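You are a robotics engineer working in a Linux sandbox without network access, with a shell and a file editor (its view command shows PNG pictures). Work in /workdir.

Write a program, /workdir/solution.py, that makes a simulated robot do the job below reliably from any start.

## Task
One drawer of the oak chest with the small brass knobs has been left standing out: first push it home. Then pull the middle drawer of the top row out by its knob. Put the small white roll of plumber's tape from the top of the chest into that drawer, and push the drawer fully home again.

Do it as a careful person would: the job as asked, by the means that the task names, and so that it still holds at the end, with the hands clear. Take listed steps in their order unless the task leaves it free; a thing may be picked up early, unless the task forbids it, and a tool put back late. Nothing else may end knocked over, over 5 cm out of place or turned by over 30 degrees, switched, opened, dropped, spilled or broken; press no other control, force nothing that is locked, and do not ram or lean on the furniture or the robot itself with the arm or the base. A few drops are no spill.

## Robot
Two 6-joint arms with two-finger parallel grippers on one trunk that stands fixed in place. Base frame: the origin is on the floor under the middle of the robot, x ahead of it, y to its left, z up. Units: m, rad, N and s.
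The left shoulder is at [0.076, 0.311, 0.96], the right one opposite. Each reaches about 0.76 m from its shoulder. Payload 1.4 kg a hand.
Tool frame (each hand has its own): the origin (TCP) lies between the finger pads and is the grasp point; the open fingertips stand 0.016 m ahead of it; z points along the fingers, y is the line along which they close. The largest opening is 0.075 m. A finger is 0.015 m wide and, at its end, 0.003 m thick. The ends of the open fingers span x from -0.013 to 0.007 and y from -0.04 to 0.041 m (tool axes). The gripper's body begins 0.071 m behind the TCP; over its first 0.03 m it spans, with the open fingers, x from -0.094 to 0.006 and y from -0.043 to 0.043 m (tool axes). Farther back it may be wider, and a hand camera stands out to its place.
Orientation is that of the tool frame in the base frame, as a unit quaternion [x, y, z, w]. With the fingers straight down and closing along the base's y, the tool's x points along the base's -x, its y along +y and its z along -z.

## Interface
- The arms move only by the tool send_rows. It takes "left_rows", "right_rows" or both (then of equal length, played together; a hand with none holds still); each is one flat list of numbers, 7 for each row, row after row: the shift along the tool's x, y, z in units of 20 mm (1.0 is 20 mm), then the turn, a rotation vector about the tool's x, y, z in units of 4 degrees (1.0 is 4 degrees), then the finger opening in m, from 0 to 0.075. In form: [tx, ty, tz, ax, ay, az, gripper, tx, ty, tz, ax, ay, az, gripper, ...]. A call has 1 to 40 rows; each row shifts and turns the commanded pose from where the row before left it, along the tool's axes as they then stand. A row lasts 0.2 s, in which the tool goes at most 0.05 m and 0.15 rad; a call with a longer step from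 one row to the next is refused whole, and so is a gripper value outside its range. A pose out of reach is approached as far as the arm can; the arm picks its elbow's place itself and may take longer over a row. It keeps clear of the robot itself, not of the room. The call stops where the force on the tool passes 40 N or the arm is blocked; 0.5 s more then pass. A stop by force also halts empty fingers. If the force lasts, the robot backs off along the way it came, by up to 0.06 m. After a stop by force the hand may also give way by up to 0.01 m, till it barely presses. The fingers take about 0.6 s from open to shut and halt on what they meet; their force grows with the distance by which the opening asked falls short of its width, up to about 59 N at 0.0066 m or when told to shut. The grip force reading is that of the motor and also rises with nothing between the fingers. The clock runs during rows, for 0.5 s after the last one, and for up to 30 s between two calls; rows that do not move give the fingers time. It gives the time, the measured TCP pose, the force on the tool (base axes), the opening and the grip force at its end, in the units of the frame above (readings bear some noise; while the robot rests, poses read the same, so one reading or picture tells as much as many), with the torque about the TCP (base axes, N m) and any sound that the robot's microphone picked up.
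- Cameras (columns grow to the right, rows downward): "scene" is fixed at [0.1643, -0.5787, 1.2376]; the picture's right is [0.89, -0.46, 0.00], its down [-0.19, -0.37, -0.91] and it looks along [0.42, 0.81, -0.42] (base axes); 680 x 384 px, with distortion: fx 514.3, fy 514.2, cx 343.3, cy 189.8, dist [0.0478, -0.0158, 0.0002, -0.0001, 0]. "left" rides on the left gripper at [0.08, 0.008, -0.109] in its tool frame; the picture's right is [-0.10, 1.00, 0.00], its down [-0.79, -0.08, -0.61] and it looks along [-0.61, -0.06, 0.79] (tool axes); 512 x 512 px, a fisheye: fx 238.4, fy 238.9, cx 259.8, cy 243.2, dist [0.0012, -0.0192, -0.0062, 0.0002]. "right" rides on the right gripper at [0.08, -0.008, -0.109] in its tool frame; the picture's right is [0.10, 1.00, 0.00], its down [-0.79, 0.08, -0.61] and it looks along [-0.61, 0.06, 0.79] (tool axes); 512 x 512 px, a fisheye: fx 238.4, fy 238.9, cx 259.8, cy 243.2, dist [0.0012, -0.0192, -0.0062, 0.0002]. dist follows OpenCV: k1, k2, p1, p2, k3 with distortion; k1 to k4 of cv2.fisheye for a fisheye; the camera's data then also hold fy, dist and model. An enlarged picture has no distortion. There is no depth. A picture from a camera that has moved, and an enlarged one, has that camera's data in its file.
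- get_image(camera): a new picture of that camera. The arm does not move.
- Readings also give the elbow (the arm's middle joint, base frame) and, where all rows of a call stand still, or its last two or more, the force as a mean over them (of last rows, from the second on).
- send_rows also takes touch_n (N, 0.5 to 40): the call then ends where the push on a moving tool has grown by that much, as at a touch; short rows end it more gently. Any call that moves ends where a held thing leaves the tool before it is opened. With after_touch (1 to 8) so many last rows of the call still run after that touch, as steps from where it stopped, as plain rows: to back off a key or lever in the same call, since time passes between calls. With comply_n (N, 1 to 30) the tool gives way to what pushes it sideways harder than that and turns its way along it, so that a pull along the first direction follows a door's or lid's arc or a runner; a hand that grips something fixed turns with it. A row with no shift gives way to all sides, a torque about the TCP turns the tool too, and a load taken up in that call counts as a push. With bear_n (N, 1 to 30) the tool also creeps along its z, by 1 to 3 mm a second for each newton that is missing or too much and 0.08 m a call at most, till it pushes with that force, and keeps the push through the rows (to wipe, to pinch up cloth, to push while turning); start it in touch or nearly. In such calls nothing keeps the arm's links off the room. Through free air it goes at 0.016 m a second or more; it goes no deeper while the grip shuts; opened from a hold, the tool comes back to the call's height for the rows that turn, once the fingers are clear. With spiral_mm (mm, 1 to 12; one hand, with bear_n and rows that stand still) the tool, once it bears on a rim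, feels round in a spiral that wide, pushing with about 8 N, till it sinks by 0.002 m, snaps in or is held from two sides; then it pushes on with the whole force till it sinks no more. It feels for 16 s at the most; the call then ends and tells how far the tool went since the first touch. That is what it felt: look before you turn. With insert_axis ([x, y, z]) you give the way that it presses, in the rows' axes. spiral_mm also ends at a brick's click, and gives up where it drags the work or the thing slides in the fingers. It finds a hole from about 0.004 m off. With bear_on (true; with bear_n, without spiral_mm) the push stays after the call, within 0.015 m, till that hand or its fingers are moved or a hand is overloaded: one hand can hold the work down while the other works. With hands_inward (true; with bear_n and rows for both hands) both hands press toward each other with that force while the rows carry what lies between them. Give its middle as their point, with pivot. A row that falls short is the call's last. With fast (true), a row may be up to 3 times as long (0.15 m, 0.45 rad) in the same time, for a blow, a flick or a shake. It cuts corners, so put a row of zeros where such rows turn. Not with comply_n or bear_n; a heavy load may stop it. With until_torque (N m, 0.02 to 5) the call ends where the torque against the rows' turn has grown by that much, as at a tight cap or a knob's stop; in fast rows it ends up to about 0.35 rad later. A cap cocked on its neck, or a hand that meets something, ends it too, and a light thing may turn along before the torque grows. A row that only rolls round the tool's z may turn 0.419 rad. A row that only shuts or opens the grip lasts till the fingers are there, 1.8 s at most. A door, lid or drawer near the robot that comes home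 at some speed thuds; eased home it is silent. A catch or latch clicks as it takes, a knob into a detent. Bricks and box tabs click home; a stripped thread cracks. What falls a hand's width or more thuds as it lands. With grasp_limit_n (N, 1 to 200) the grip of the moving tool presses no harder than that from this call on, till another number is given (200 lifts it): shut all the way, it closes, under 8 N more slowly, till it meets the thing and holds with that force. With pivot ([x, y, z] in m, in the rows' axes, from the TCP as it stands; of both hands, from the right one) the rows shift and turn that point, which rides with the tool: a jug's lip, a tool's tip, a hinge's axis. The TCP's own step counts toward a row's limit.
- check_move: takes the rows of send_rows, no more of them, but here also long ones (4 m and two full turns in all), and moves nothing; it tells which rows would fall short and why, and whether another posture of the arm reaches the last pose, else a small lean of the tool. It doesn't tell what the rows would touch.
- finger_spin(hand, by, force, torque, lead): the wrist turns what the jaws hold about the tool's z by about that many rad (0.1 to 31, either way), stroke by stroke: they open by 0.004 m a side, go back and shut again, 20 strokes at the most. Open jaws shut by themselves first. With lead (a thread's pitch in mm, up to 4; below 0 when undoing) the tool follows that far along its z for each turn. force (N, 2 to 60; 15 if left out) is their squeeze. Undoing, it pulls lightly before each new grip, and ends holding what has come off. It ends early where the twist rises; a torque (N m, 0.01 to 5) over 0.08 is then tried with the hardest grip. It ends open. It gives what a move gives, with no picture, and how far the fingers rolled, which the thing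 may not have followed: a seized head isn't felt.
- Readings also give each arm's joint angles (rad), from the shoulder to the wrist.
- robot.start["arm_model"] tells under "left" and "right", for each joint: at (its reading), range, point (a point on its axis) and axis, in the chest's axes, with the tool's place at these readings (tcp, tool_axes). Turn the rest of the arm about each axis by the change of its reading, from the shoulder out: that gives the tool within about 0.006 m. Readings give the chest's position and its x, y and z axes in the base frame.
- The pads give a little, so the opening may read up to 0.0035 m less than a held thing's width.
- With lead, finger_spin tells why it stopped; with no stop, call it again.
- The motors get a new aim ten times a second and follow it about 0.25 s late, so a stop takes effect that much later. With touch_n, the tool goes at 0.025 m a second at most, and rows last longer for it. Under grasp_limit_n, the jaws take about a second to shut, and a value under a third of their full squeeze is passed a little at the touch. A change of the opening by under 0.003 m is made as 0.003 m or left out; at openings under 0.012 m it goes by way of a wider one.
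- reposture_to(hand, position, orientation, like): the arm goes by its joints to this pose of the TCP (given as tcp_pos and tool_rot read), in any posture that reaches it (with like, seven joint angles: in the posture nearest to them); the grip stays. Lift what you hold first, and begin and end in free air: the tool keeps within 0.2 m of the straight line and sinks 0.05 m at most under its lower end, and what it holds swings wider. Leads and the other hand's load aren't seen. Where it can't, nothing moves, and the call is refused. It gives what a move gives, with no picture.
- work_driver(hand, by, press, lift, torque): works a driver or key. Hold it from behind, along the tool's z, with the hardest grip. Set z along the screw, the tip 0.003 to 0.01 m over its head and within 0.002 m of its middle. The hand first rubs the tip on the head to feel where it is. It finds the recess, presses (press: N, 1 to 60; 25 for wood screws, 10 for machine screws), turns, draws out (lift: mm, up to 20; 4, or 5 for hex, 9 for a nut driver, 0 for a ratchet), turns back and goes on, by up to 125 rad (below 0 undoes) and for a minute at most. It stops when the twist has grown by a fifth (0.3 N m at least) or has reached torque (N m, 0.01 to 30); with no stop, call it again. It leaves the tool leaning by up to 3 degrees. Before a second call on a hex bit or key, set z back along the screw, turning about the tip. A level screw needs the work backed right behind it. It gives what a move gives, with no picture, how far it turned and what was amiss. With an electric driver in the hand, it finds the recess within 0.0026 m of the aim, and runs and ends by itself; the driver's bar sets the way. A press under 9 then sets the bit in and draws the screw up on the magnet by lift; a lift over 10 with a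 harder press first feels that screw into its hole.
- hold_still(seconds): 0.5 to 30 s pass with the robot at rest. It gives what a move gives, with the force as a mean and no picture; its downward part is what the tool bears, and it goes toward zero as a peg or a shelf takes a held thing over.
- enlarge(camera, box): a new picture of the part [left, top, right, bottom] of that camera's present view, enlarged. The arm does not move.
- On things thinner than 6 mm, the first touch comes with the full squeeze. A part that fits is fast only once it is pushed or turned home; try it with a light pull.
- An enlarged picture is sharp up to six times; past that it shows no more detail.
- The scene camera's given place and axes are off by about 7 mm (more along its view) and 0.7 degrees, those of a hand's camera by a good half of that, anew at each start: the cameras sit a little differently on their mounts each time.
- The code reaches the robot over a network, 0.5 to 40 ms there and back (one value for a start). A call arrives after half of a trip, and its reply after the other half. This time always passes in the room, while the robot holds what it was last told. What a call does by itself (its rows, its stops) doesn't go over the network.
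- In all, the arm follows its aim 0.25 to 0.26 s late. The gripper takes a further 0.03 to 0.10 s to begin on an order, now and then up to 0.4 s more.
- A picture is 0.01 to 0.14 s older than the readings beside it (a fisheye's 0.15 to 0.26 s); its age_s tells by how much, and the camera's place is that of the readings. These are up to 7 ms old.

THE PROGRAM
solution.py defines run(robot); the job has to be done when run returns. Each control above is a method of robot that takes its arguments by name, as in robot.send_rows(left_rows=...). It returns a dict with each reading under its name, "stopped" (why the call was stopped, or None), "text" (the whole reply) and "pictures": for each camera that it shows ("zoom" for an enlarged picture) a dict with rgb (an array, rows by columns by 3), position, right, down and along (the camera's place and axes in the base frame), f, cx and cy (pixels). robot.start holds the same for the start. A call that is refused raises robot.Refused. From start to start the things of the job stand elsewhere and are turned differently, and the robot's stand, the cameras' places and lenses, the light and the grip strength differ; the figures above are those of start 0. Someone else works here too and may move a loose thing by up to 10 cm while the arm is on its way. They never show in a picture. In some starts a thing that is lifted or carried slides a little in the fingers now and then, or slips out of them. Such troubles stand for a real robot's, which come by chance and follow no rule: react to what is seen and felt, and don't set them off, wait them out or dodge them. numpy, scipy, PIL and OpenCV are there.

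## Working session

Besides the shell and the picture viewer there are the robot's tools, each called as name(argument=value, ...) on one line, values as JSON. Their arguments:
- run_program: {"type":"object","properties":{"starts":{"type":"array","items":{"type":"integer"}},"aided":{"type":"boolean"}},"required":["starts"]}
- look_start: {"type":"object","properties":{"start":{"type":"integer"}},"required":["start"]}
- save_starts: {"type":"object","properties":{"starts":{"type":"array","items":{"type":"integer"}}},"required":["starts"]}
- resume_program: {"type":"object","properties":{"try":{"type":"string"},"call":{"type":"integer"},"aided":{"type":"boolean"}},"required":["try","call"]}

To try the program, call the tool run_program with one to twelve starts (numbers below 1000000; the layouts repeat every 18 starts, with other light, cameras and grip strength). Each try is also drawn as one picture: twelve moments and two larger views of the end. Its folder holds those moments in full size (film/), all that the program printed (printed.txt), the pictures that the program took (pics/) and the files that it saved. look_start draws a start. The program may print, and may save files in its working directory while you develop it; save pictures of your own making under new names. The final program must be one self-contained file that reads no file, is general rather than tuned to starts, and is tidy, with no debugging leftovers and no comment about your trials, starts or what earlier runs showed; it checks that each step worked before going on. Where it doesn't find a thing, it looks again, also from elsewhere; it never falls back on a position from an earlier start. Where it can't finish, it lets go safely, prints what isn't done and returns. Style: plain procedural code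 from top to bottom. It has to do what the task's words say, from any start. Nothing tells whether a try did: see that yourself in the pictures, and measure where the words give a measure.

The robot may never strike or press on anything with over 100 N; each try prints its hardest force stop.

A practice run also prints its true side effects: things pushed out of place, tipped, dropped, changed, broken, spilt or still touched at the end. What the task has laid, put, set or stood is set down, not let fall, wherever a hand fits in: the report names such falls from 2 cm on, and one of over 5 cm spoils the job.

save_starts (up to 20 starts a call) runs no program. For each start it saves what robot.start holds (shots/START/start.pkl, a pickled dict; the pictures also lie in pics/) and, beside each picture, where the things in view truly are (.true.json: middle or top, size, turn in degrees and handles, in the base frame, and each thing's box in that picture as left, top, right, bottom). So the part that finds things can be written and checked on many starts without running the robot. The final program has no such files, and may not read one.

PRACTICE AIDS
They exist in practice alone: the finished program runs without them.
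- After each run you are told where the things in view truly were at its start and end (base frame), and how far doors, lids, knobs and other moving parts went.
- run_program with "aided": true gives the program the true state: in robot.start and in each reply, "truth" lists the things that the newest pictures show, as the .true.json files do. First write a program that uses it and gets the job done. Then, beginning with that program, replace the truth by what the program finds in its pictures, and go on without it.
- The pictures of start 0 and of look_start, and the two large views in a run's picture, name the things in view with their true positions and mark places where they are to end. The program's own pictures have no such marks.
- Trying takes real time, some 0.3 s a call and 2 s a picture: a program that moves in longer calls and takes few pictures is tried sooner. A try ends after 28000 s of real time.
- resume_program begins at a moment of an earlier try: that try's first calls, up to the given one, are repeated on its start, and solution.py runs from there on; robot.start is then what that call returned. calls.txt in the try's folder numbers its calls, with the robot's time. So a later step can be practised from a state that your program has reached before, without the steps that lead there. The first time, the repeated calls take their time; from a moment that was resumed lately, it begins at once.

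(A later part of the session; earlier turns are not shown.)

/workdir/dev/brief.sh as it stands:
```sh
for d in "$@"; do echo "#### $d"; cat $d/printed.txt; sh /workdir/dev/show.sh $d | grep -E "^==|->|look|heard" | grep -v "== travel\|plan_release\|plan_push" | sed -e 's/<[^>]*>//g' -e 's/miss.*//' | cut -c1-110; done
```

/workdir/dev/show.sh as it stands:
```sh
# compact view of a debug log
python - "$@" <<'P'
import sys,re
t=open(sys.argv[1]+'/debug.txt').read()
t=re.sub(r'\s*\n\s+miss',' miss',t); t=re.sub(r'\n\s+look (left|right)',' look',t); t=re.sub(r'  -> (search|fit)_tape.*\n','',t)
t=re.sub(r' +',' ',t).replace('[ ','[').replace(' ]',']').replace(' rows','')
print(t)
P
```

run_program(starts=[61,79,97,73,91,75,68,69,70,71,82,83])

```text
start 61: the program ran to its end; ended at 157 s after 88 calls; force stops 0; side effects: none; picture: runs/020_start61/film.png
truly, at the start (base frame, m): elbows drawer middle [0.334, 0.57, 0.765], slid to 0.12 (shut 0.0, open 0.2); couplings drawer middle [0.572, 0.501, 0.765], slid to 0.0 (shut 0.0, open 0.2); thread tape middle [0.68, 0.504, 0.866], turned -163.0 degrees; copper elbow middle [0.333, 0.506, 0.744], turned -39.0 degrees; copper elbow middle [0.297, 0.544, 0.744], turned -53.0 degrees; copper elbow middle [0.253, 0.579, 0.744], turned -38.0 degrees; copper elbow middle [0.35, 0.593, 0.744], turned -50.0 degrees; copper elbow middle [0.308, 0.635, 0.744], turned -60.0 degrees; hinges drawer middle [0.418, 0.655, 0.655], slid to 0.0 (shut 0.0, open 0.2)
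truly, at the end (base frame, m): elbows drawer middle [0.418, 0.655, 0.765], slid to -0.0 (shut 0.0, open 0.2); couplings drawer middle [0.572, 0.501, 0.765], slid to -0.0 (shut 0.0, open 0.2); thread tape middle [0.583, 0.512, 0.742], turned 136.0 degrees; copper coupling middle [0.474, 0.515, 0.751], turned -57.0 degrees; copper coupling middle [0.493, 0.493, 0.751], turned -42.0 degrees; copper coupling middle [0.515, 0.468, 0.751], turned -53.0 degrees; copper coupling middle [0.541, 0.448, 0.751], turned -38.0 degrees; copper coupling middle [0.567, 0.43, 0.751], turned -50.0 degrees
truly, parts that move: elbows drawer slides from 0 (shut) to 200 (open) mm: 120 at the start, -0 to 120 on the way, -0 at the end; couplings drawer slides from 0 (shut) to 200 (open) mm: 0 at the start, 0 to 190.7 on the way, -0 at the end; hinges drawer slides from 0 (shut) to 200 (open) mm: 0 at the start, 0 to 0 on the way, 0 at the end; bobbers drawer slides from 0 (shut) to 200 (open) mm: 0 at the start, 0 to 0 on the way, 0 at the end; knobs drawer slides from 0 (shut) to 200 (open) mm: 0 at the start, 0 to 0 on the way, 0 at the end; corks drawer slides from 0 (shut) to 200 (open) mm: 0 at the start, 0 to 0 on the way, 0 at the end; sinkers drawer slides from 0 (shut) to 200 (open) mm: 0 at the start, 0 to 0 on the way, 0 at the end; pipe caps drawer slides from 0 (shut) to 200 (open) mm: 0 at the start, 0 to 0 on the way, 0 at the end

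start 79: the program ran to its end; ended at 165 s after 94 calls; force stops 0; side effects: none; picture: runs/020_start79/film.png
truly, at the start (base frame, m): elbows drawer middle [0.334, 0.57, 0.765], slid to 0.12 (shut 0.0, open 0.2); couplings drawer middle [0.572, 0.501, 0.765], slid to 0.0 (shut 0.0, open 0.2); thread tape middle [0.68, 0.504, 0.866], turned -163.0 degrees; copper elbow middle [0.333, 0.506, 0.744], turned -39.0 degrees; copper elbow middle [0.297, 0.544, 0.744], turned -53.0 degrees; copper elbow middle [0.253, 0.579, 0.744], turned -38.0 degrees; copper elbow middle [0.35, 0.593, 0.744], turned -50.0 degrees; copper elbow middle [0.308, 0.635, 0.744], turned -60.0 degrees; hinges drawer middle [0.418, 0.655, 0.655], slid to 0.0 (shut 0.0, open 0.2)
truly, at the end (base frame, m): elbows drawer middle [0.418, 0.655, 0.765], slid to -0.0 (shut 0.0, open 0.2); couplings drawer middle [0.572, 0.501, 0.765], slid to -0.0 (shut 0.0, open 0.2); thread tape middle [0.585, 0.513, 0.742], turned 139.0 degrees; copper coupling middle [0.475, 0.516, 0.751], turned -57.0 degrees; copper coupling middle [0.494, 0.494, 0.751], turned -42.0 degrees; copper coupling middle [0.516, 0.469, 0.751], turned -53.0 degrees; copper coupling middle [0.542, 0.45, 0.751], turned -38.0 degrees; copper coupling middle [0.568, 0.431, 0.751], turned -50.0 degrees
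truly, parts that move: elbows drawer slides from 0 (shut) to 200 (open) mm: 120 at the start, -0 to 120 on the way, -0 at the end; couplings drawer slides from 0 (shut) to 200 (open) mm: 0 at the start, 0 to 189.1 on the way, -0 at the end; hinges drawer slides from 0 (shut) to 200 (open) mm: 0 at the start, 0 to 0 on the way, 0 at the end; bobbers drawer slides from 0 (shut) to 200 (open) mm: 0 at the start, 0 to 0 on the way, 0 at the end; knobs drawer slides from 0 (shut) to 200 (open) mm: 0 at the start, 0 to 0 on the way, 0 at the end; corks drawer slides from 0 (shut) to 200 (open) mm: 0 at the start, 0 to 0 on the way, 0 at the end; sinkers drawer slides from 0 (shut) to 200 (open) mm: 0 at the start, 0 to 0 on the way, 0 at the end; pipe caps drawer slides from 0 (shut) to 200 (open) mm: 0 at the start, 0 to 0 on the way, 0 at the end

start 97: the program ran to its end; ended at 154 s after 88 calls; force stops 0; side effects: none; picture: runs/020_start97/film.png
truly, at the start (base frame, m): elbows drawer middle [0.334, 0.57, 0.765], slid to 0.12 (shut 0.0, open 0.2); couplings drawer middle [0.572, 0.501, 0.765], slid to 0.0 (shut 0.0, open 0.2); thread tape middle [0.68, 0.504, 0.866], turned -163.0 degrees; copper elbow middle [0.253, 0.579, 0.744], turned -38.0 degrees; copper elbow middle [0.297, 0.544, 0.744], turned -53.0 degrees; copper elbow middle [0.308, 0.635, 0.744], turned -60.0 degrees; copper elbow middle [0.333, 0.506, 0.744], turned -39.0 degrees; copper elbow middle [0.35, 0.593, 0.744], turned -50.0 degrees
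truly, at the end (base frame, m): elbows drawer middle [0.418, 0.655, 0.765], slid to -0.0 (shut 0.0, open 0.2); couplings drawer middle [0.572, 0.501, 0.765], slid to -0.0 (shut 0.0, open 0.2); thread tape middle [0.59, 0.515, 0.742], turned 138.0 degrees; copper coupling middle [0.474, 0.515, 0.751], turned -57.0 degrees; copper coupling middle [0.493, 0.493, 0.751], turned -42.0 degrees; copper coupling middle [0.516, 0.468, 0.751], turned -53.0 degrees; copper coupling middle [0.541, 0.449, 0.751], turned -38.0 degrees; copper coupling middle [0.567, 0.43, 0.751], turned -50.0 degrees
truly, parts that move: elbows drawer slides from 0 (shut) to 200 (open) mm: 120 at the start, -0 to 120 on the way, -0 at the end; couplings drawer slides from 0 (shut) to 200 (open) mm: 0 at the start, 0 to 190.3 on the way, -0 at the end; hinges drawer slides from 0 (shut) to 200 (open) mm: 0 at the start, 0 to 0 on the way, 0 at the end; bobbers drawer slides from 0 (shut) to 200 (open) mm: 0 at the start, 0 to 0 on the way, 0 at the end; knobs drawer slides from 0 (shut) to 200 (open) mm: 0 at the start, 0 to 0 on the way, 0 at the end; corks drawer slides from 0 (shut) to 200 (open) mm: 0 at the start, 0 to 0 on the way, 0 at the end; sinkers drawer slides from 0 (shut) to 200 (open) mm: 0 at the start, 0 to 0 on the way, 0 at the end; pipe caps drawer slides from 0 (shut) to 200 (open) mm: 0 at the start, 0 to 0 on the way, 0 at the end

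start 73: the program ran to its end; ended at 203 s after 120 calls; force stops 0; side effects: none; picture: runs/020_start73/film.png
truly, at the start (base frame, m): elbows drawer middle [0.439, 0.117, 0.765], slid to 0.12 (shut 0.0, open 0.2); couplings drawer middle [0.559, -0.1, 0.765], slid to 0.0 (shut 0.0, open 0.2); thread tape middle [0.558, 0.065, 0.866], turned 154.0 degrees; copper elbow middle [0.393, 0.072, 0.744], turned -84.0 degrees; pipe caps drawer middle [0.559, -0.317, 0.765], slid to 0.0 (shut 0.0, open 0.2); copper elbow middle [0.388, 0.181, 0.744], turned -83.0 degrees; copper elbow middle [0.395, 0.125, 0.744], turned -98.0 degrees; copper elbow middle [0.467, 0.122, 0.744], turned -95.0 degrees; copper elbow middle [0.467, 0.181, 0.744], turned -105.0 degrees
truly, at the end (base frame, m): elbows drawer middle [0.559, 0.117, 0.765], slid to -0.0 (shut 0.0, open 0.2); couplings drawer middle [0.559, -0.1, 0.765], slid to -0.0 (shut 0.0, open 0.2); thread tape middle [0.561, -0.1, 0.742], turned 84.0 degrees; pipe caps drawer middle [0.559, -0.317, 0.765], slid to 0.0 (shut 0.0, open 0.2)
truly, parts that move: elbows drawer slides from 0 (shut) to 200 (open) mm: 120 at the start, -0 to 120 on the way, -0 at the end; couplings drawer slides from 0 (shut) to 200 (open) mm: 0 at the start, 0 to 149.2 on the way, -0 at the end; pipe caps drawer slides from 0 (shut) to 200 (open) mm: 0 at the start, 0 to 0 on the way, 0 at the end; knobs drawer slides from 0 (shut) to 200 (open) mm: 0 at the start, 0 to 0 on the way, 0 at the end; hinges drawer slides from 0 (shut) to 200 (open) mm: 0 at the start, 0 to 0 on the way, 0 at the end; bobbers drawer slides from 0 (shut) to 200 (open) mm: 0 at the start, 0 to 0 on the way, 0 at the end; sinkers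 drawer slides from 0 (shut) to 200 (open) mm: 0 at the start, 0 to 0 on the way, 0 at the end; corks drawer slides from 0 (shut) to 200 (open) mm: 0 at the start, 0 to 0 on the way, 0 at the end

start 91: the program ran to its end; ended at 206 s after 117 calls; force stops 0; side effects: none; picture: runs/020_start91/film.png
truly, at the start (base frame, m): elbows drawer middle [0.439, 0.117, 0.765], slid to 0.12 (shut 0.0, open 0.2); couplings drawer middle [0.559, -0.1, 0.765], slid to 0.0 (shut 0.0, open 0.2); thread tape middle [0.558, 0.065, 0.866], turned 154.0 degrees; copper elbow middle [0.388, 0.181, 0.744], turned -83.0 degrees; copper elbow middle [0.395, 0.125, 0.744], turned -98.0 degrees; copper elbow middle [0.393, 0.072, 0.744], turned -84.0 degrees; copper elbow middle [0.467, 0.122, 0.744], turned -95.0 degrees; copper elbow middle [0.467, 0.181, 0.744], turned -105.0 degrees
truly, at the end (base frame, m): elbows drawer middle [0.559, 0.117, 0.765], slid to -0.0 (shut 0.0, open 0.2); couplings drawer middle [0.559, -0.1, 0.765], slid to -0.0 (shut 0.0, open 0.2); thread tape middle [0.557, -0.099, 0.742], turned 175.0 degrees; couplings drawer compartment top [0.605, -0.1, 0.736], turned -90.0 degrees; pipe caps drawer middle [0.559, -0.317, 0.765], slid to 0.0 (shut 0.0, open 0.2)
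truly, parts that move: elbows drawer slides from 0 (shut) to 200 (open) mm: 120 at the start, -0 to 120 on the way, -0 at the end; couplings drawer slides from 0 (shut) to 200 (open) mm: 0 at the start, 0 to 146 on the way, -0 at the end; pipe caps drawer slides from 0 (shut) to 200 (open) mm: 0 at the start, 0 to 0 on the way, 0 at the end; hinges drawer slides from 0 (shut) to 200 (open) mm: 0 at the start, 0 to 0 on the way, 0 at the end; knobs drawer slides from 0 (shut) to 200 (open) mm: 0 at the start, 0 to 0 on the way, 0 at the end; bobbers drawer slides from 0 (shut) to 200 (open) mm: 0 at the start, 0 to 0 on the way, 0 at the end; sinkers drawer slides from 0 (shut) to 200 (open) mm: 0 at the start, 0 to 0 on the way, 0 at the end; corks drawer slides from 0 (shut) to 200 (open) mm: 0 at the start, 0 to 0 on the way, 0 at the end

start 75: the program ran to its end; ended at 179 s after 104 calls; force stops 0; side effects: none; picture: runs/020_start75/film.png
truly, at the start (base frame, m): elbows drawer middle [0.676, 0.268, 0.765], slid to 0.12 (shut 0.0, open 0.2); couplings drawer middle [0.607, 0.029, 0.765], slid to 0.0 (shut 0.0, open 0.2); thread tape middle [0.608, -0.075, 0.866], turned 139.0 degrees; pipe caps drawer middle [0.454, -0.124, 0.765], slid to 0.0 (shut 0.0, open 0.2); brackets drawer middle [0.454, -0.124, 0.655], slid to 0.0 (shut 0.0, open 0.2); wax tin middle [0.697, -0.442, 0.915], turned 45.0 degrees; line drawer middle [0.454, -0.124, 0.545], slid to 0.0 (shut 0.0, open 0.2); copper elbow middle [0.612, 0.268, 0.744], turned -129.0 degrees; copper elbow middle [0.65, 0.304, 0.744], turned -143.0 degrees
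truly, at the end (base frame, m): elbows drawer middle [0.761, 0.183, 0.765], slid to -0.0 (shut 0.0, open 0.2); couplings drawer middle [0.607, 0.029, 0.765], slid to -0.0 (shut 0.0, open 0.2); thread tape middle [0.607, 0.013, 0.742], turned -157.0 degrees; pipe caps drawer middle [0.454, -0.124, 0.765], slid to 0.0 (shut 0.0, open 0.2)
truly, parts that move: elbows drawer slides from 0 (shut) to 200 (open) mm: 120 at the start, -0 to 120 on the way, -0 at the end; couplings drawer slides from 0 (shut) to 200 (open) mm: 0 at the start, 0 to 189.7 on the way, -0 at the end; pipe caps drawer slides from 0 (shut) to 200 (open) mm: 0 at the start, 0 to 0 on the way, 0 at the end; brackets drawer slides from 0 (shut) to 200 (open) mm: 0 at the start, 0 to 0 on the way, 0 at the end; line drawer slides from 0 (shut) to 200 (open) mm: 0 at the start, 0 to 0 on the way, 0 at the end; knobs drawer slides from 0 (shut) to 200 (open) mm: 0 at the start, 0 to 0 on the way, 0 at the end; hinges drawer slides from 0 (shut) to 200 (open) mm: 0 at the start, 0 to 0 on the way, 0 at the end; bobbers drawer slides from 0 (shut) to 200 (open) mm: 0 at the start, 0 to 0 on the way, 0 at the end

start 68: the program ran to its end; ended at 209 s after 126 calls; force stops 0; side effects: none; picture: runs/020_start68/film.png
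truly, at the start (base frame, m): elbows drawer middle [0.589, 0.167, 0.765], slid to 0.12 (shut 0.0, open 0.2); couplings drawer middle [0.709, -0.05, 0.765], slid to 0.0 (shut 0.0, open 0.2); thread tape middle [0.656, 0.073, 0.866], turned 30.0 degrees; pipe caps drawer middle [0.709, -0.267, 0.765], slid to 0.0 (shut 0.0, open 0.2); copper elbow middle [0.543, 0.122, 0.744], turned -84.0 degrees; brackets drawer middle [0.709, -0.267, 0.655], slid to 0.0 (shut 0.0, open 0.2); copper elbow middle [0.617, 0.172, 0.744], turned -95.0 degrees; copper elbow middle [0.617, 0.231, 0.744], turned -105.0 degrees
truly, at the end (base frame, m): elbows drawer middle [0.709, 0.167, 0.765], slid to -0.0 (shut 0.0, open 0.2); couplings drawer middle [0.709, -0.05, 0.765], slid to -0.0 (shut 0.0, open 0.2); thread tape middle [0.737, -0.03, 0.742], turned -45.0 degrees
truly, parts that move: elbows drawer slides from 0 (shut) to 200 (open) mm: 120 at the start, -0 to 120 on the way, -0 at the end; couplings drawer slides from 0 (shut) to 200 (open) mm: 0 at the start, 0 to 190.3 on the way, -0 at the end; pipe caps drawer slides from 0 (shut) to 200 (open) mm: 0 at the start, 0 to 0 on the way, 0 at the end; brackets drawer slides from 0 (shut) to 200 (open) mm: 0 at the start, 0 to 0 on the way, 0 at the end; knobs drawer slides from 0 (shut) to 200 (open) mm: 0 at the start, 0 to 0 on the way, 0 at the end; hinges drawer slides from 0 (shut) to 200 (open) mm: 0 at the start, 0 to 0 on the way, 0 at the end; bobbers drawer slides from 0 (shut) to 200 (open) mm: 0 at the start, 0 to 0 on the way, 0 at the end; sinkers drawer slides from 0 (shut) to 200 (open) mm: 0 at the start, 0 to 0 on the way, 0 at the end

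start 69: the program ran to its end; ended at 179 s after 104 calls; force stops 0; side effects: none; picture: runs/020_start69/film.png
truly, at the start (base frame, m): elbows drawer middle [0.589, 0.217, 0.765], slid to 0.12 (shut 0.0, open 0.2); couplings drawer middle [0.709, 0.0, 0.765], slid to 0.0 (shut 0.0, open 0.2); thread tape middle [0.64, 0.1, 0.866], turned -83.0 degrees; copper elbow middle [0.617, 0.222, 0.744], turned -95.0 degrees
truly, at the end (base frame, m): elbows drawer middle [0.709, 0.217, 0.765], slid to -0.0 (shut 0.0, open 0.2); couplings drawer middle [0.709, 0.0, 0.765], slid to -0.0 (shut 0.0, open 0.2); thread tape middle [0.737, 0.017, 0.742], turned -159.0 degrees
truly, parts that move: elbows drawer slides from 0 (shut) to 200 (open) mm: 120 at the start, -0 to 120 on the way, -0 at the end; couplings drawer slides from 0 (shut) to 200 (open) mm: 0 at the start, 0 to 191.6 on the way, -0 at the end; pipe caps drawer slides from 0 (shut) to 200 (open) mm: 0 at the start, 0 to 0 on the way, 0 at the end; knobs drawer slides from 0 (shut) to 200 (open) mm: 0 at the start, 0 to 0 on the way, 0 at the end; hinges drawer slides from 0 (shut) to 200 (open) mm: 0 at the start, 0 to 0 on the way, 0 at the end; bobbers drawer slides from 0 (shut) to 200 (open) mm: 0 at the start, 0 to 0 on the way, 0 at the end; sinkers drawer slides from 0 (shut) to 200 (open) mm: 0 at the start, 0 to 0 on the way, 0 at the end; corks drawer slides from 0 (shut) to 200 (open) mm: 0 at the start, 0 to 0 on the way, 0 at the end

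start 70: the program ran to its end; ended at 174 s after 104 calls; force stops 0; side effects: none; picture: runs/020_start70/film.png
truly, at the start (base frame, m): elbows drawer middle [0.589, 0.217, 0.765], slid to 0.12 (shut 0.0, open 0.2); couplings drawer middle [0.709, 0.0, 0.765], slid to 0.0 (shut 0.0, open 0.2); thread tape middle [0.707, 0.132, 0.866], turned -68.0 degrees; pipe caps drawer middle [0.709, -0.217, 0.765], slid to 0.0 (shut 0.0, open 0.2); brackets drawer middle [0.709, -0.217, 0.655], slid to 0.0 (shut 0.0, open 0.2)
truly, at the end (base frame, m): elbows drawer middle [0.709, 0.217, 0.765], slid to -0.0 (shut 0.0, open 0.2); couplings drawer middle [0.709, 0.0, 0.765], slid to -0.0 (shut 0.0, open 0.2); thread tape middle [0.737, 0.021, 0.742], turned -145.0 degrees
truly, parts that move: elbows drawer slides from 0 (shut) to 200 (open) mm: 120 at the start, -0 to 120 on the way, -0 at the end; couplings drawer slides from 0 (shut) to 200 (open) mm: 0 at the start, 0 to 191 on the way, -0 at the end; pipe caps drawer slides from 0 (shut) to 200 (open) mm: 0 at the start, 0 to 0 on the way, 0 at the end; brackets drawer slides from 0 (shut) to 200 (open) mm: 0 at the start, 0 to 0 on the way, 0 at the end; knobs drawer slides from 0 (shut) to 200 (open) mm: 0 at the start, 0 to 0 on the way, 0 at the end; hinges drawer slides from 0 (shut) to 200 (open) mm: 0 at the start, 0 to 0 on the way, 0 at the end; bobbers drawer slides from 0 (shut) to 200 (open) mm: 0 at the start, 0 to 0 on the way, 0 at the end; sinkers drawer slides from 0 (shut) to 200 (open) mm: 0 at the start, 0 to 0 on the way, 0 at the end

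start 71: the program ran to its end; ended at 160 s after 94 calls; force stops 0; side effects: none; picture: runs/020_start71/film.png
truly, at the start (base frame, m): elbows drawer middle [0.539, 0.167, 0.765], slid to 0.12 (shut 0.0, open 0.2); couplings drawer middle [0.659, -0.05, 0.765], slid to 0.0 (shut 0.0, open 0.2); thread tape middle [0.611, 0.104, 0.866], turned 52.0 degrees; pipe caps drawer middle [0.659, -0.267, 0.765], slid to 0.0 (shut 0.0, open 0.2); brackets drawer middle [0.659, -0.267, 0.655], slid to 0.0 (shut 0.0, open 0.2); knobs drawer middle [0.659, -0.05, 0.655], slid to 0.0 (shut 0.0, open 0.2); line drawer middle [0.659, -0.267, 0.545], slid to 0.0 (shut 0.0, open 0.2)
truly, at the end (base frame, m): elbows drawer middle [0.659, 0.167, 0.765], slid to -0.0 (shut 0.0, open 0.2); couplings drawer middle [0.659, -0.05, 0.765], slid to -0.0 (shut 0.0, open 0.2); thread tape middle [0.694, -0.031, 0.742], turned -26.0 degrees
truly, parts that move: elbows drawer slides from 0 (shut) to 200 (open) mm: 120 at the start, -0 to 120 on the way, -0 at the end; couplings drawer slides from 0 (shut) to 200 (open) mm: 0 at the start, 0 to 191.4 on the way, -0 at the end; pipe caps drawer slides from 0 (shut) to 200 (open) mm: 0 at the start, 0 to 0 on the way, 0 at the end; brackets drawer slides from 0 (shut) to 200 (open) mm: 0 at the start, 0 to 0 on the way, 0 at the end; knobs drawer slides from 0 (shut) to 200 (open) mm: 0 at the start, 0 to 0 on the way, 0 at the end; line drawer slides from 0 (shut) to 200 (open) mm: 0 at the start, 0 to 0 on the way, 0 at the end; hinges drawer slides from 0 (shut) to 200 (open) mm: 0 at the start, 0 to 0 on the way, 0 at the end; bobbers drawer slides from 0 (shut) to 200 (open) mm: 0 at the start, 0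 to 0 on the way, 0 at the end

start 82: the program ran to its end; ended at 182 s after 107 calls; force stops 0; side effects: none; picture: runs/020_start82/film.png
truly, at the start (base frame, m): elbows drawer middle [0.489, 0.167, 0.765], slid to 0.12 (shut 0.0, open 0.2); couplings drawer middle [0.609, -0.05, 0.765], slid to 0.0 (shut 0.0, open 0.2); thread tape middle [0.671, -0.128, 0.866], turned -174.0 degrees; copper elbow middle [0.439, 0.231, 0.744], turned -83.0 degrees; pipe caps drawer middle [0.609, -0.267, 0.765], slid to 0.0 (shut 0.0, open 0.2); copper elbow middle [0.445, 0.174, 0.744], turned -98.0 degrees; copper elbow middle [0.517, 0.231, 0.744], turned -105.0 degrees
truly, at the end (base frame, m): elbows drawer middle [0.609, 0.167, 0.765], slid to -0.0 (shut 0.0, open 0.2); couplings drawer middle [0.609, -0.05, 0.765], slid to -0.0 (shut 0.0, open 0.2); thread tape middle [0.631, -0.07, 0.742], turned -83.0 degrees
truly, parts that move: elbows drawer slides from 0 (shut) to 200 (open) mm: 120 at the start, -0 to 120 on the way, -0 at the end; couplings drawer slides from 0 (shut) to 200 (open) mm: 0 at the start, 0 to 189.9 on the way, -0 at the end; pipe caps drawer slides from 0 (shut) to 200 (open) mm: 0 at the start, 0 to 0 on the way, 0 at the end; knobs drawer slides from 0 (shut) to 200 (open) mm: 0 at the start, 0 to 0 on the way, 0 at the end; hinges drawer slides from 0 (shut) to 200 (open) mm: 0 at the start, 0 to 0 on the way, 0 at the end; bobbers drawer slides from 0 (shut) to 200 (open) mm: 0 at the start, 0 to 0 on the way, 0 at the end; sinkers drawer slides from 0 (shut) to 200 (open) mm: 0 at the start, 0 to 0 on the way, 0 at the end; corks drawer slides from 0 (shut) to 200 (open) mm: 0 at the start, 0 to 0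 on the way, 0 at the end

start 83: the program ran to its end; ended at 190 s after 110 calls; force stops 0; side effects: none; picture: runs/020_start83/film.png
truly, at the start (base frame, m): elbows drawer middle [0.639, 0.167, 0.765], slid to 0.12 (shut 0.0, open 0.2); couplings drawer middle [0.759, -0.05, 0.765], slid to 0.0 (shut 0.0, open 0.2); thread tape middle [0.745, 0.029, 0.866], turned 154.0 degrees; pipe caps drawer middle [0.759, -0.267, 0.765], slid to 0.0 (shut 0.0, open 0.2); brackets drawer middle [0.759, -0.267, 0.655], slid to 0.0 (shut 0.0, open 0.2)
truly, at the end (base frame, m): elbows drawer middle [0.759, 0.167, 0.765], slid to -0.0 (shut 0.0, open 0.2); couplings drawer middle [0.759, -0.05, 0.765], slid to -0.0 (shut 0.0, open 0.2); thread tape middle [0.791, -0.069, 0.742], turned -158.0 degrees
truly, parts that move: elbows drawer slides from 0 (shut) to 200 (open) mm: 120 at the start, -0 to 120 on the way, -0 at the end; couplings drawer slides from 0 (shut) to 200 (open) mm: 0 at the start, 0 to 191.4 on the way, -0 at the end; pipe caps drawer slides from 0 (shut) to 200 (open) mm: 0 at the start, 0 to 0 on the way, 0 at the end; brackets drawer slides from 0 (shut) to 200 (open) mm: 0 at the start, 0 to 0 on the way, 0 at the end; knobs drawer slides from 0 (shut) to 200 (open) mm: 0 at the start, 0 to 0 on the way, 0 at the end; hinges drawer slides from 0 (shut) to 200 (open) mm: 0 at the start, 0 to 0 on the way, 0 at the end; bobbers drawer slides from 0 (shut) to 200 (open) mm: 0 at the start, 0 to 0 on the way, 0 at the end; sinkers drawer slides from 0 (shut) to 200 (open) mm: 0 at the start, 0 to 0 on the way, 0 at the end
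```

```bash
cd /workdir; for d in runs/020_*; do sh dev/brief.sh $d | grep -v get_image | grep -v "^==" | tr '\n' ';' | sed 's/  */ /g; s/ -> //g'; echo; done; grep -h "out of reach" runs/020_*/debug.txt | cut -c1-220
```

```text
#### runs/020_start61;find_open_drawer 0;measure_drawer 0.0000;plan_pull left 0.1900;measure_drawer 0.1919;look_closely [183.6 -73.1 859.4];find_tape [183.6 -73.1 860.];plan_grasp left ;look_closely [184.2 -72.1 857.6];look_closely [183.5 -74.8 857.4];take_tape True;set_into_drawer True;look_closely [-68.9 -0.9 735.];find_tape [-68.9 -0.9 736.]; #82 145.0 l 8 w0.0 F[-10.6 -5.1 2.3] ['heard: thud'] ;measure_drawer 0.0000;
#### runs/020_start68;find_open_drawer 0; #17 31.2 r 8 w0.0 F[-16.5 -5.9 3.9] ['heard: thud'] ;measure_drawer 0.0000;plan_pull right 0.1900;measure_drawer 0.1903;look_closely [52.6 122.7 859.1];find_tape [52.6 122.7 860.];plan_grasp left ;look_closely [52.4 123.5 859.1];look_closely [53.1 123.3 858.4];take_tape True;set_into_drawer True;look_closely [-57.5 21.5 739.1];find_tape [-57.5 21.5 736.];measure_drawer 0.0072;measure_drawer 0.0056; #118 191.4 l 8 w0.0 F[-11.2 5.1 4.3] ['heard: thud'] ;measure_drawer 0.0000;
#### runs/020_start69;find_open_drawer 0;measure_drawer 0.0000;plan_pull right 0.1900;measure_drawer 0.1918;look_closely [36.8 100.1 859.];find_tape [36.8 100.1 860.];plan_grasp left ;look_closely [37.8 100.2 858.6];look_closely [37.8 100.1 858.4];take_tape True;set_into_drawer True;look_closely [-58.8 18.6 736.6];find_tape [-58.8 18.6 736.];measure_drawer 0.0054; #96 162.3 l 8 w0.0 F[-9.9 5.1 4.4] ['heard: thud'] ;measure_drawer 0.0000;
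#### runs/020_start70;find_open_drawer 0; #20 41.1 l 8 w0.0 F[-13.4 2.3 2.3] ['heard: thud'] ;measure_drawer 0.0000;plan_pull left 0.1900;measure_drawer 0.1911;look_closely [103.9 131.9 859.];find_tape [103.9 131.9 860.];plan_grasp left ;look_closely [104.5 132.3 858.3];take_tape False;look_closely [72.3 186.4 857.5];find_tape [72.3 186.4 860.];plan_grasp left ;look_closely [72.1 184.9 858.6];look_closely [72.3 184.8 858.1];take_tape True;set_into_drawer True;look_closely [-56.6 21.3 736.4];find_tape [-56.6 21.3 736.]; #98 159.6 l 8 w0.0 F[-11.3 5.5 1.6] ['heard: thud'] ;measure_drawer 0.0000;
#### runs/020_start71;find_open_drawer 0;measure_drawer 0.0001;plan_pull right 0.1900;measure_drawer 0.1918;look_closely [58.6 154.4 858.5];find_tape [58.6 154.4 860.];plan_grasp left ;look_closely [58.5 154.2 858.7];look_closely [58.2 154.1 858.2];take_tape True;set_into_drawer True;look_closely [-52.2 17.7 735.];find_tape [-52.2 17.7 736.]; #88 145.8 l 8 w0.0 F[-10.5 1.4 0.8] ['heard: thud'] ;measure_drawer 0.0000;
#### runs/020_start73;find_open_drawer 0; #14 26.2 r 9 w0.0 F[-12.9 -4.6 2.9] ['heard: thud'] ;measure_drawer 0.0000;plan_pull right 0.0909;measure_drawer 0.0934;plan_pull left 0.1522;measure_drawer 0.1473;plan_pull left 0.1603;look_closely [103.9 165.5 860.3];find_tape [103.9 165.5 860.];plan_grasp left ;look_closely [105.4 165.1 859.];look_closely [105.8 164.9 858.1];take_tape True;set_into_drawer True;look_closely [-42.7 -1.1 734.9];find_tape [-42.7 -1.1 736.];measure_drawer 0.0000;
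#### runs/020_start75;find_open_drawer 0;measure_drawer 0.0000;plan_pull left 0.1900;measure_drawer 0.1905;look_closely [178.1 -72.6 859.6];find_tape [178.1 -72.6 860.];plan_grasp right ;take_tape False;look_closely [232.6 -105.4 867.];find_tape [232.6 -105.4 860.];plan_grasp right ;look_closely [234. -103.9 866.3];look_closely [241.9 -97.4 866.2];take_tape True;set_into_drawer True;look_closely [-69.3 -7.7 736.4];find_tape [-69.3 -7.7 736.];measure_drawer 0.0000;
#### runs/020_start79;find_open_drawer 0; #17 35.6 l 8 w0.0 F[-10.8 -11.5 4.3] ['heard: thud'] ;measure_drawer 0.0000;plan_pull left 0.1900;measure_drawer 0.1895;look_closely [183.3 -72.8 859.9];find_tape [183.3 -72.8 860.];plan_grasp left ;look_closely [184.1 -71.5 857.3];look_closely [183.1 -74.1 857.2];take_tape True;set_into_drawer True;look_closely [-68. 1.3 739.6];find_tape [-68. 1.3 736.];measure_drawer 0.0000;
#### runs/020_start82;find_open_drawer 0;measure_drawer 0.0000;plan_pull right 0.1404;measure_drawer 0.1426;plan_pull right 0.1900;measure_drawer 0.1894;look_closely [167.5 -77.3 859.4];find_tape [167.5 -77.3 860.];plan_grasp right ;look_closely [168.1 -79.3 856.9];look_closely [167.9 -79.4 857.1];take_tape True;set_into_drawer True;look_closely [-64. -17.4 734.];find_tape [-64. -17.4 736.];measure_drawer 0.0000;
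#### runs/020_start83;find_open_drawer 0; #16 30.8 r 9 w0.0 F[-12.6 -4.6 1.3] ['heard: thud'] ;measure_drawer 0.0000;plan_pull right 0.1900;measure_drawer 0.1905;look_closely [94.1 80. 858.9];find_tape [94.1 80. 860.];plan_grasp None None;plan_drag right [-46.4 -189.6 0.];look_closely [93. 77.9 856.9];look_closely [92.8 80.3 858.1];look_closely [47.9 -95.6 859.];find_tape [47.9 -95.6 860.];plan_grasp right ;look_closely [48.1 -95.7 858.8];look_closely [48.3 -96. 858.4];take_tape True;set_into_drawer True;look_closely [-56.6 -19.3 735.8];find_tape [-56.6 -19.3 736.]; #103 175.6 r 7 w0.0 F[-20.8 -4.4 4.5] ['heard: thud'] ;measure_drawer 0.0000;
#### runs/020_start91;find_open_drawer 0; #15 30.1 r 10 w0.0 F[-12.1 -2.4 2.2] ['heard: thud'] ;measure_drawer 0.0000;plan_pull right 0.0909;measure_drawer 0.0929;plan_pull left 0.1478;measure_drawer 0.1456;plan_pull left 0.1591;look_closely [107.9 166.9 858.7];find_tape [107.9 166.9 860.];plan_grasp left ;look_closely [105.2 165.3 859.7];look_closely [101.2 168.6 840.4];take_tape True;set_into_drawer True;look_closely [-43.7 1.1 734.4];find_tape [-43.7 1.1 736.]; #112 195.6 r 7 w0.0 F[-10.8 1.1 0.8] ['heard: thud'] ;measure_drawer 0.0001;
#### runs/020_start97;find_open_drawer 0;measure_drawer 0.0000;plan_pull left 0.1900;measure_drawer 0.1909;look_closely [183. -72.9 860.2];find_tape [183. -72.9 860.];plan_grasp left ;look_closely [183.5 -71.2 857.3];look_closely [184.2 -71.6 857.4];take_tape True;set_into_drawer True;look_closely [-62.4 -4.7 734.9];find_tape [-62.4 -4.7 736.];measure_drawer 0.0001;
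  #52 90.8 l 5 rows <[-171.    -2.2  768.4] h-170 t46 r45> w23.1 F[  8.   -9.8 -10.8]  ["left hand out of reach, approached as far as the arm can: row 5 (row 5: the arm would meet the robot's body; short by 0.003 m and 0
```

View /workdir/runs/020_start61/film.png

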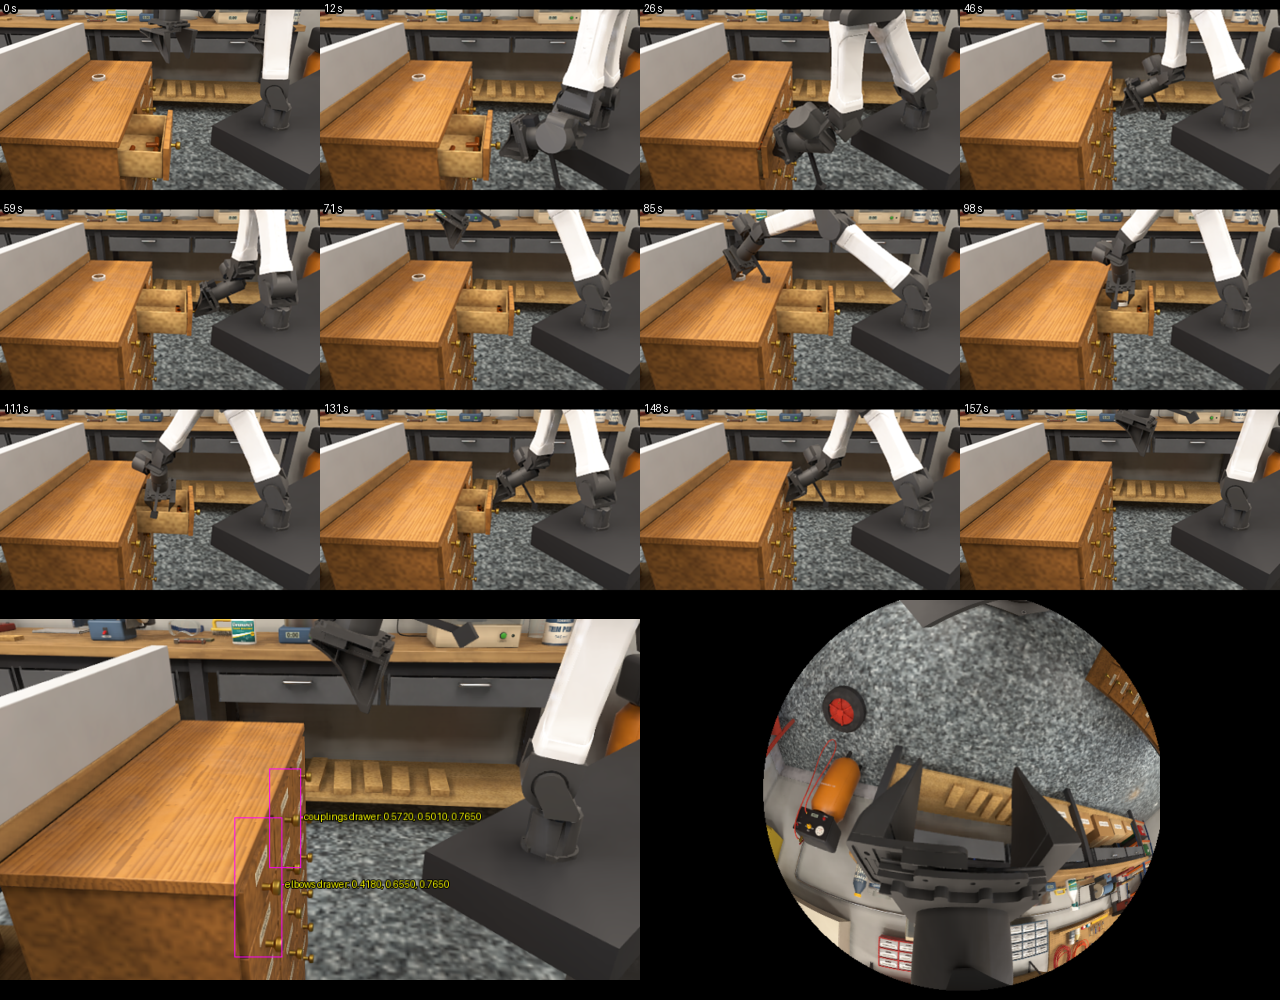

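```bash
cd /workdir; sh dev/show.sh runs/020_start91 | sed -n '/== put_tape_away/,/== push_home 1/p' | cut -c1-170
```

```text
== put_tape_away 
 #58 get_image look labels 10 used [-0. -0.1 -0.2 0. -0. 0.]
 #59 enlarge 
 -> look_closely [107.9 166.9 858.7]
 -> find_tape [107.9 166.9 860.]
 -> plan_release <[-50.4 18. 767.3] h0 t36 r10> 0.3360
 -> plan_release <[-52. -18.7 767.3] h10 t36 r-10> 0.3760
 -> plan_grasp left <[106.6 167.1 878.4] h-10 t28 r0>
== take_tape left <[106.6 167.1 878.4] h-10 t28 r0> [107.9 166.9 860.]
== travel left <[37.6 179.2 938.4] h-10 t28 r0>
 #60 110.5 l 12 <[28.5 180.7 943.6] h-10 t26 r-1> w75.1 F[-5. 3.6 -2.6] miss [-9.2 1.5 5.2 -1.1 2.2 0.1] slack 0.43
 #61 111.8 l 2 <[36.5 180. 933.2] h-10 t27 r0> w75.1 F[-5.1 3.5 -2.3] miss [-1.1 0.7 -5.2 0.6 1.1 -0.1] slack 0.43
 #62 113.0 l 1 <[39.8 178.7 933.1] h-10 t28 r0> w75.1 F[5.3 -2.4 0.9] miss [2.2 -0.5 -5.3 0.2 0.1 0.1] slack 0.43
 #63 114.2 l 1 <[37.9 179.1 935.8] h-10 t28 r0> w75.1 F[3.2 -1.6 -0.8] miss [0.3 -0.2 -2.6 0.2 0.2 0.1] slack 0.43
 #64 get_image look labels 5 used [0.8 -1.8 0.6 -0.2 0.1 0.1]
 #65 enlarge 
 -> look_closely [105.2 165.3 859.7]
 #66 117.0 l 7 <[96.1 166.6 914.] h-10 t29 r-0> w75.1 F[-6.7 2.4 -1.9] miss [2.1 -0.6 5.8 -0.3 -0.6 0.1] slack 0.27
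 #67 118.1 l 1 <[96.2 164.8 911.5] h-10 t29 r-0> w75.1 F[0.3 -1.4 0.9] miss [2.1 -2.5 3.4 -0.4 -0.6 -0.4] slack 0.28
 #68 119.3 l 1 <[95.1 167.5 909.8] h-10 t28 r0> w75.1 F[0.4 -0.7 0.9] miss [1. 0.2 1.6 0.1 -0.2 0.1] slack 0.28
 #69 get_image look labels 5 used [4. -3.5 -17.3 -0.6 6.9 -0.1]
 #70 enlarge 
 -> look_closely [101.2 168.6 840.4]
 #71 121.2 l 3 <[92.6 170.1 881.3] h-10 t31 r1> w75.1 F[5.1 -3. -0.2] miss [-7.3 1.3 2.4 0.3 -2.6 -0.1] slack 0.43
 #72 122.5 l 2 <[100.2 167.5 880.1] h-10 t28 r0> w75.1 F[-6.5 2.5 -0.2] miss [0.3 -1.3 1.3 0.2 0.2 -0.2] slack 0.36
 #73 124.3 l 4 <[99. 170.3 867.5] h-10 t29 r0> w74.9 F[3. -3.3 5.8] miss [-0.9 1.5 8.6 0.2 -1.1 0.1] slack 0.39
 #74 125.6 l 2 <[98.9 170.5 866.7] h-10 t29 r-0> w74.9 F[-7.6 3.3 3.9] miss [-1. 1.7 7.9 -0.2 -0.8 0.1] slack 0.38
 #75 128.2 l 3 <[102. 169.8 866.6] h-10 t29 r-0> w49.9 F[-4.4 2. 3.6] 
 #76 129.8 l 3 <[98.9 168.4 877.9] h-10 t26 r-0> w49.9 F[-0.5 0.4 -0.5] miss [-1. -0.4 -15.9 0.2 2.3 -0.4] slack 0.33
 #77 131.1 l 2 <[98.1 168.7 880.6] h-10 t26 r0> w49.9 F[3.7 -1.9 -0.9] miss [-1.8 -0.1 -13.3 0.5 1.8 -0.] slack 0.34
 -> take_tape True
== set_into_drawer left
 -> plan_release <[-49.2 1. 772.7] h10 t35 r-0> 0.4384
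== travel left <[-49.2 1. 931.7] h10 t35 r-0> 0.0800
 #78 135.8 l 15 <[-45.7 2.8 946.5] h10 t40 r2> w49.9 F[-0.8 2.6 -1.] miss [3.5 1.8 14.8 3.3 -4.3 -0.4] slack 0.16
 #79 137.2 l 2 <[-49.8 2. 928.2] h10 t35 r1> w49.9 F[3.8 -5.7 0.6] miss [-0.7 1. -3.4 0.7 0. 0.2] slack 0.19
 #80 139.0 l 4 <[-50. 1.8 894.9] h10 t35 r-0> w49.9 F[3.4 -6.2 0.9] miss [-0.8 0.8 1. -0.1 -0.2 0.1] slack 0.28
 #81 140.7 l 4 <[-48.2 1.7 860.4] h10 t35 r-1> w49.9 F[-1.1 -1. 1.6] miss [1. 0.7 4.3 -0.6 -0.2 -0.2] slack 0.34
 #82 141.9 l 1 <[-49.6 2.3 852.2] h10 t35 r0> w49.9 F[-4.1 5.6 -0.7] miss [-0.4 1.3 -4. 0.3 0.1 -0.1] slack 0.34
 #83 143.1 l 1 <[-48.8 -0.6 857.1] h10 t35 r-0> w49.9 F[1.1 -2.9 0.] miss [0.4 -1.5 0.9 -0.3 0.1 -0.1] slack 0.33
 #84 144.8 l 4 <[-49.7 0.3 819.4] h10 t35 r-1> w49.9 F[-0.7 -0.5 0.6] miss [-0.6 -0.6 0.9 -0.5 -0.1 -0.1] slack 0.38
 #85 146.6 l 4 <[-50.5 4. 776.8] h10 t35 r1> w49.5 F[-2.2 1.8 2.] miss [-1.3 3. -3.9 0.5 0.2 0.] slack 0.40
 #86 147.7 l 1 <[-50.5 0.3 781.8] h10 t35 r0> w49.5 F[-1.4 3.4 -0.2] miss [-1.4 -0.7 1.1 0. 0.1 -0.] slack 0.39
 #87 149.3 l 3 <[-50.8 0.5 770.1] h10 t35 r0> w49.5 F[0.6 0.2 1.4] miss [-0.3 0.3 -1.7 0.1 0. 0.] slack 0.40
 #88 150.8 l 3 <[-50.7 2.3 758.] h10 t35 r0> w49.5 F[-0.4 1.4 0.6] miss [-0.2 2. -2. 0.1 0. 0.] slack 0.41
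 #89 152.4 l 3 <[-51.2 -0.4 754.1] h10 t35 r0> w49.5 F[-5.2 8.1 5.] miss [-0.6 -0.7 6.1 0.1 0. -0.1] slack 0.40
== let_go left 0.0600
 #90 154.2 l 3 <[-52. -1.5 751.6] h10 t34 r0> w59.6 F[-3.4 4.7 3.6] 
 #91 155.7 l 3 <[-51.4 -2.6 779.6] h10 t35 r-0> w59.6 F[1.2 -0.5 -0.8] miss [0.6 -1.1 -5.6 -0.3 -0.2 0.3] slack 0.39
 #92 157.5 l 4 <[-50.8 -0.8 817.1] h10 t34 r0> w59.6 F[0. 0.1 -2.1] miss [1.2 0.6 -1.9 0.1 0.1 0.3] slack 0.36
 #93 159.0 l 3 <[-51.3 -1.8 853.] h10 t34 r0> w59.6 F[1.2 0.9 -1.9] miss [0.7 -0.3 0.4 0. 0. 0.] slack 0.32
 #94 160.6 l 3 <[-51. -2.3 888.] h10 t34 r-0> w59.6 F[0.2 0.2 -2.1] miss [1. -0.9 1.7 -0.1 0. -0.] slack 0.27
 #95 162.2 l 3 <[-50.8 -2.3 922.1] h10 t35 r-0> w59.6 F[-2.3 6. -0.7] miss [1.2 -0.8 2.1 -0.2 -0.4 -0.1] slack 0.21
 -> set_into_drawer True
 #96 get_image look labels 4 used [0. 0.1 1.6 -0.1 -0.7 0.1]
 #97 enlarge 
 -> look_closely [-43.7 1.1 734.4]
 -> find_tape [-43.7 1.1 736.]
== push_home 1
```

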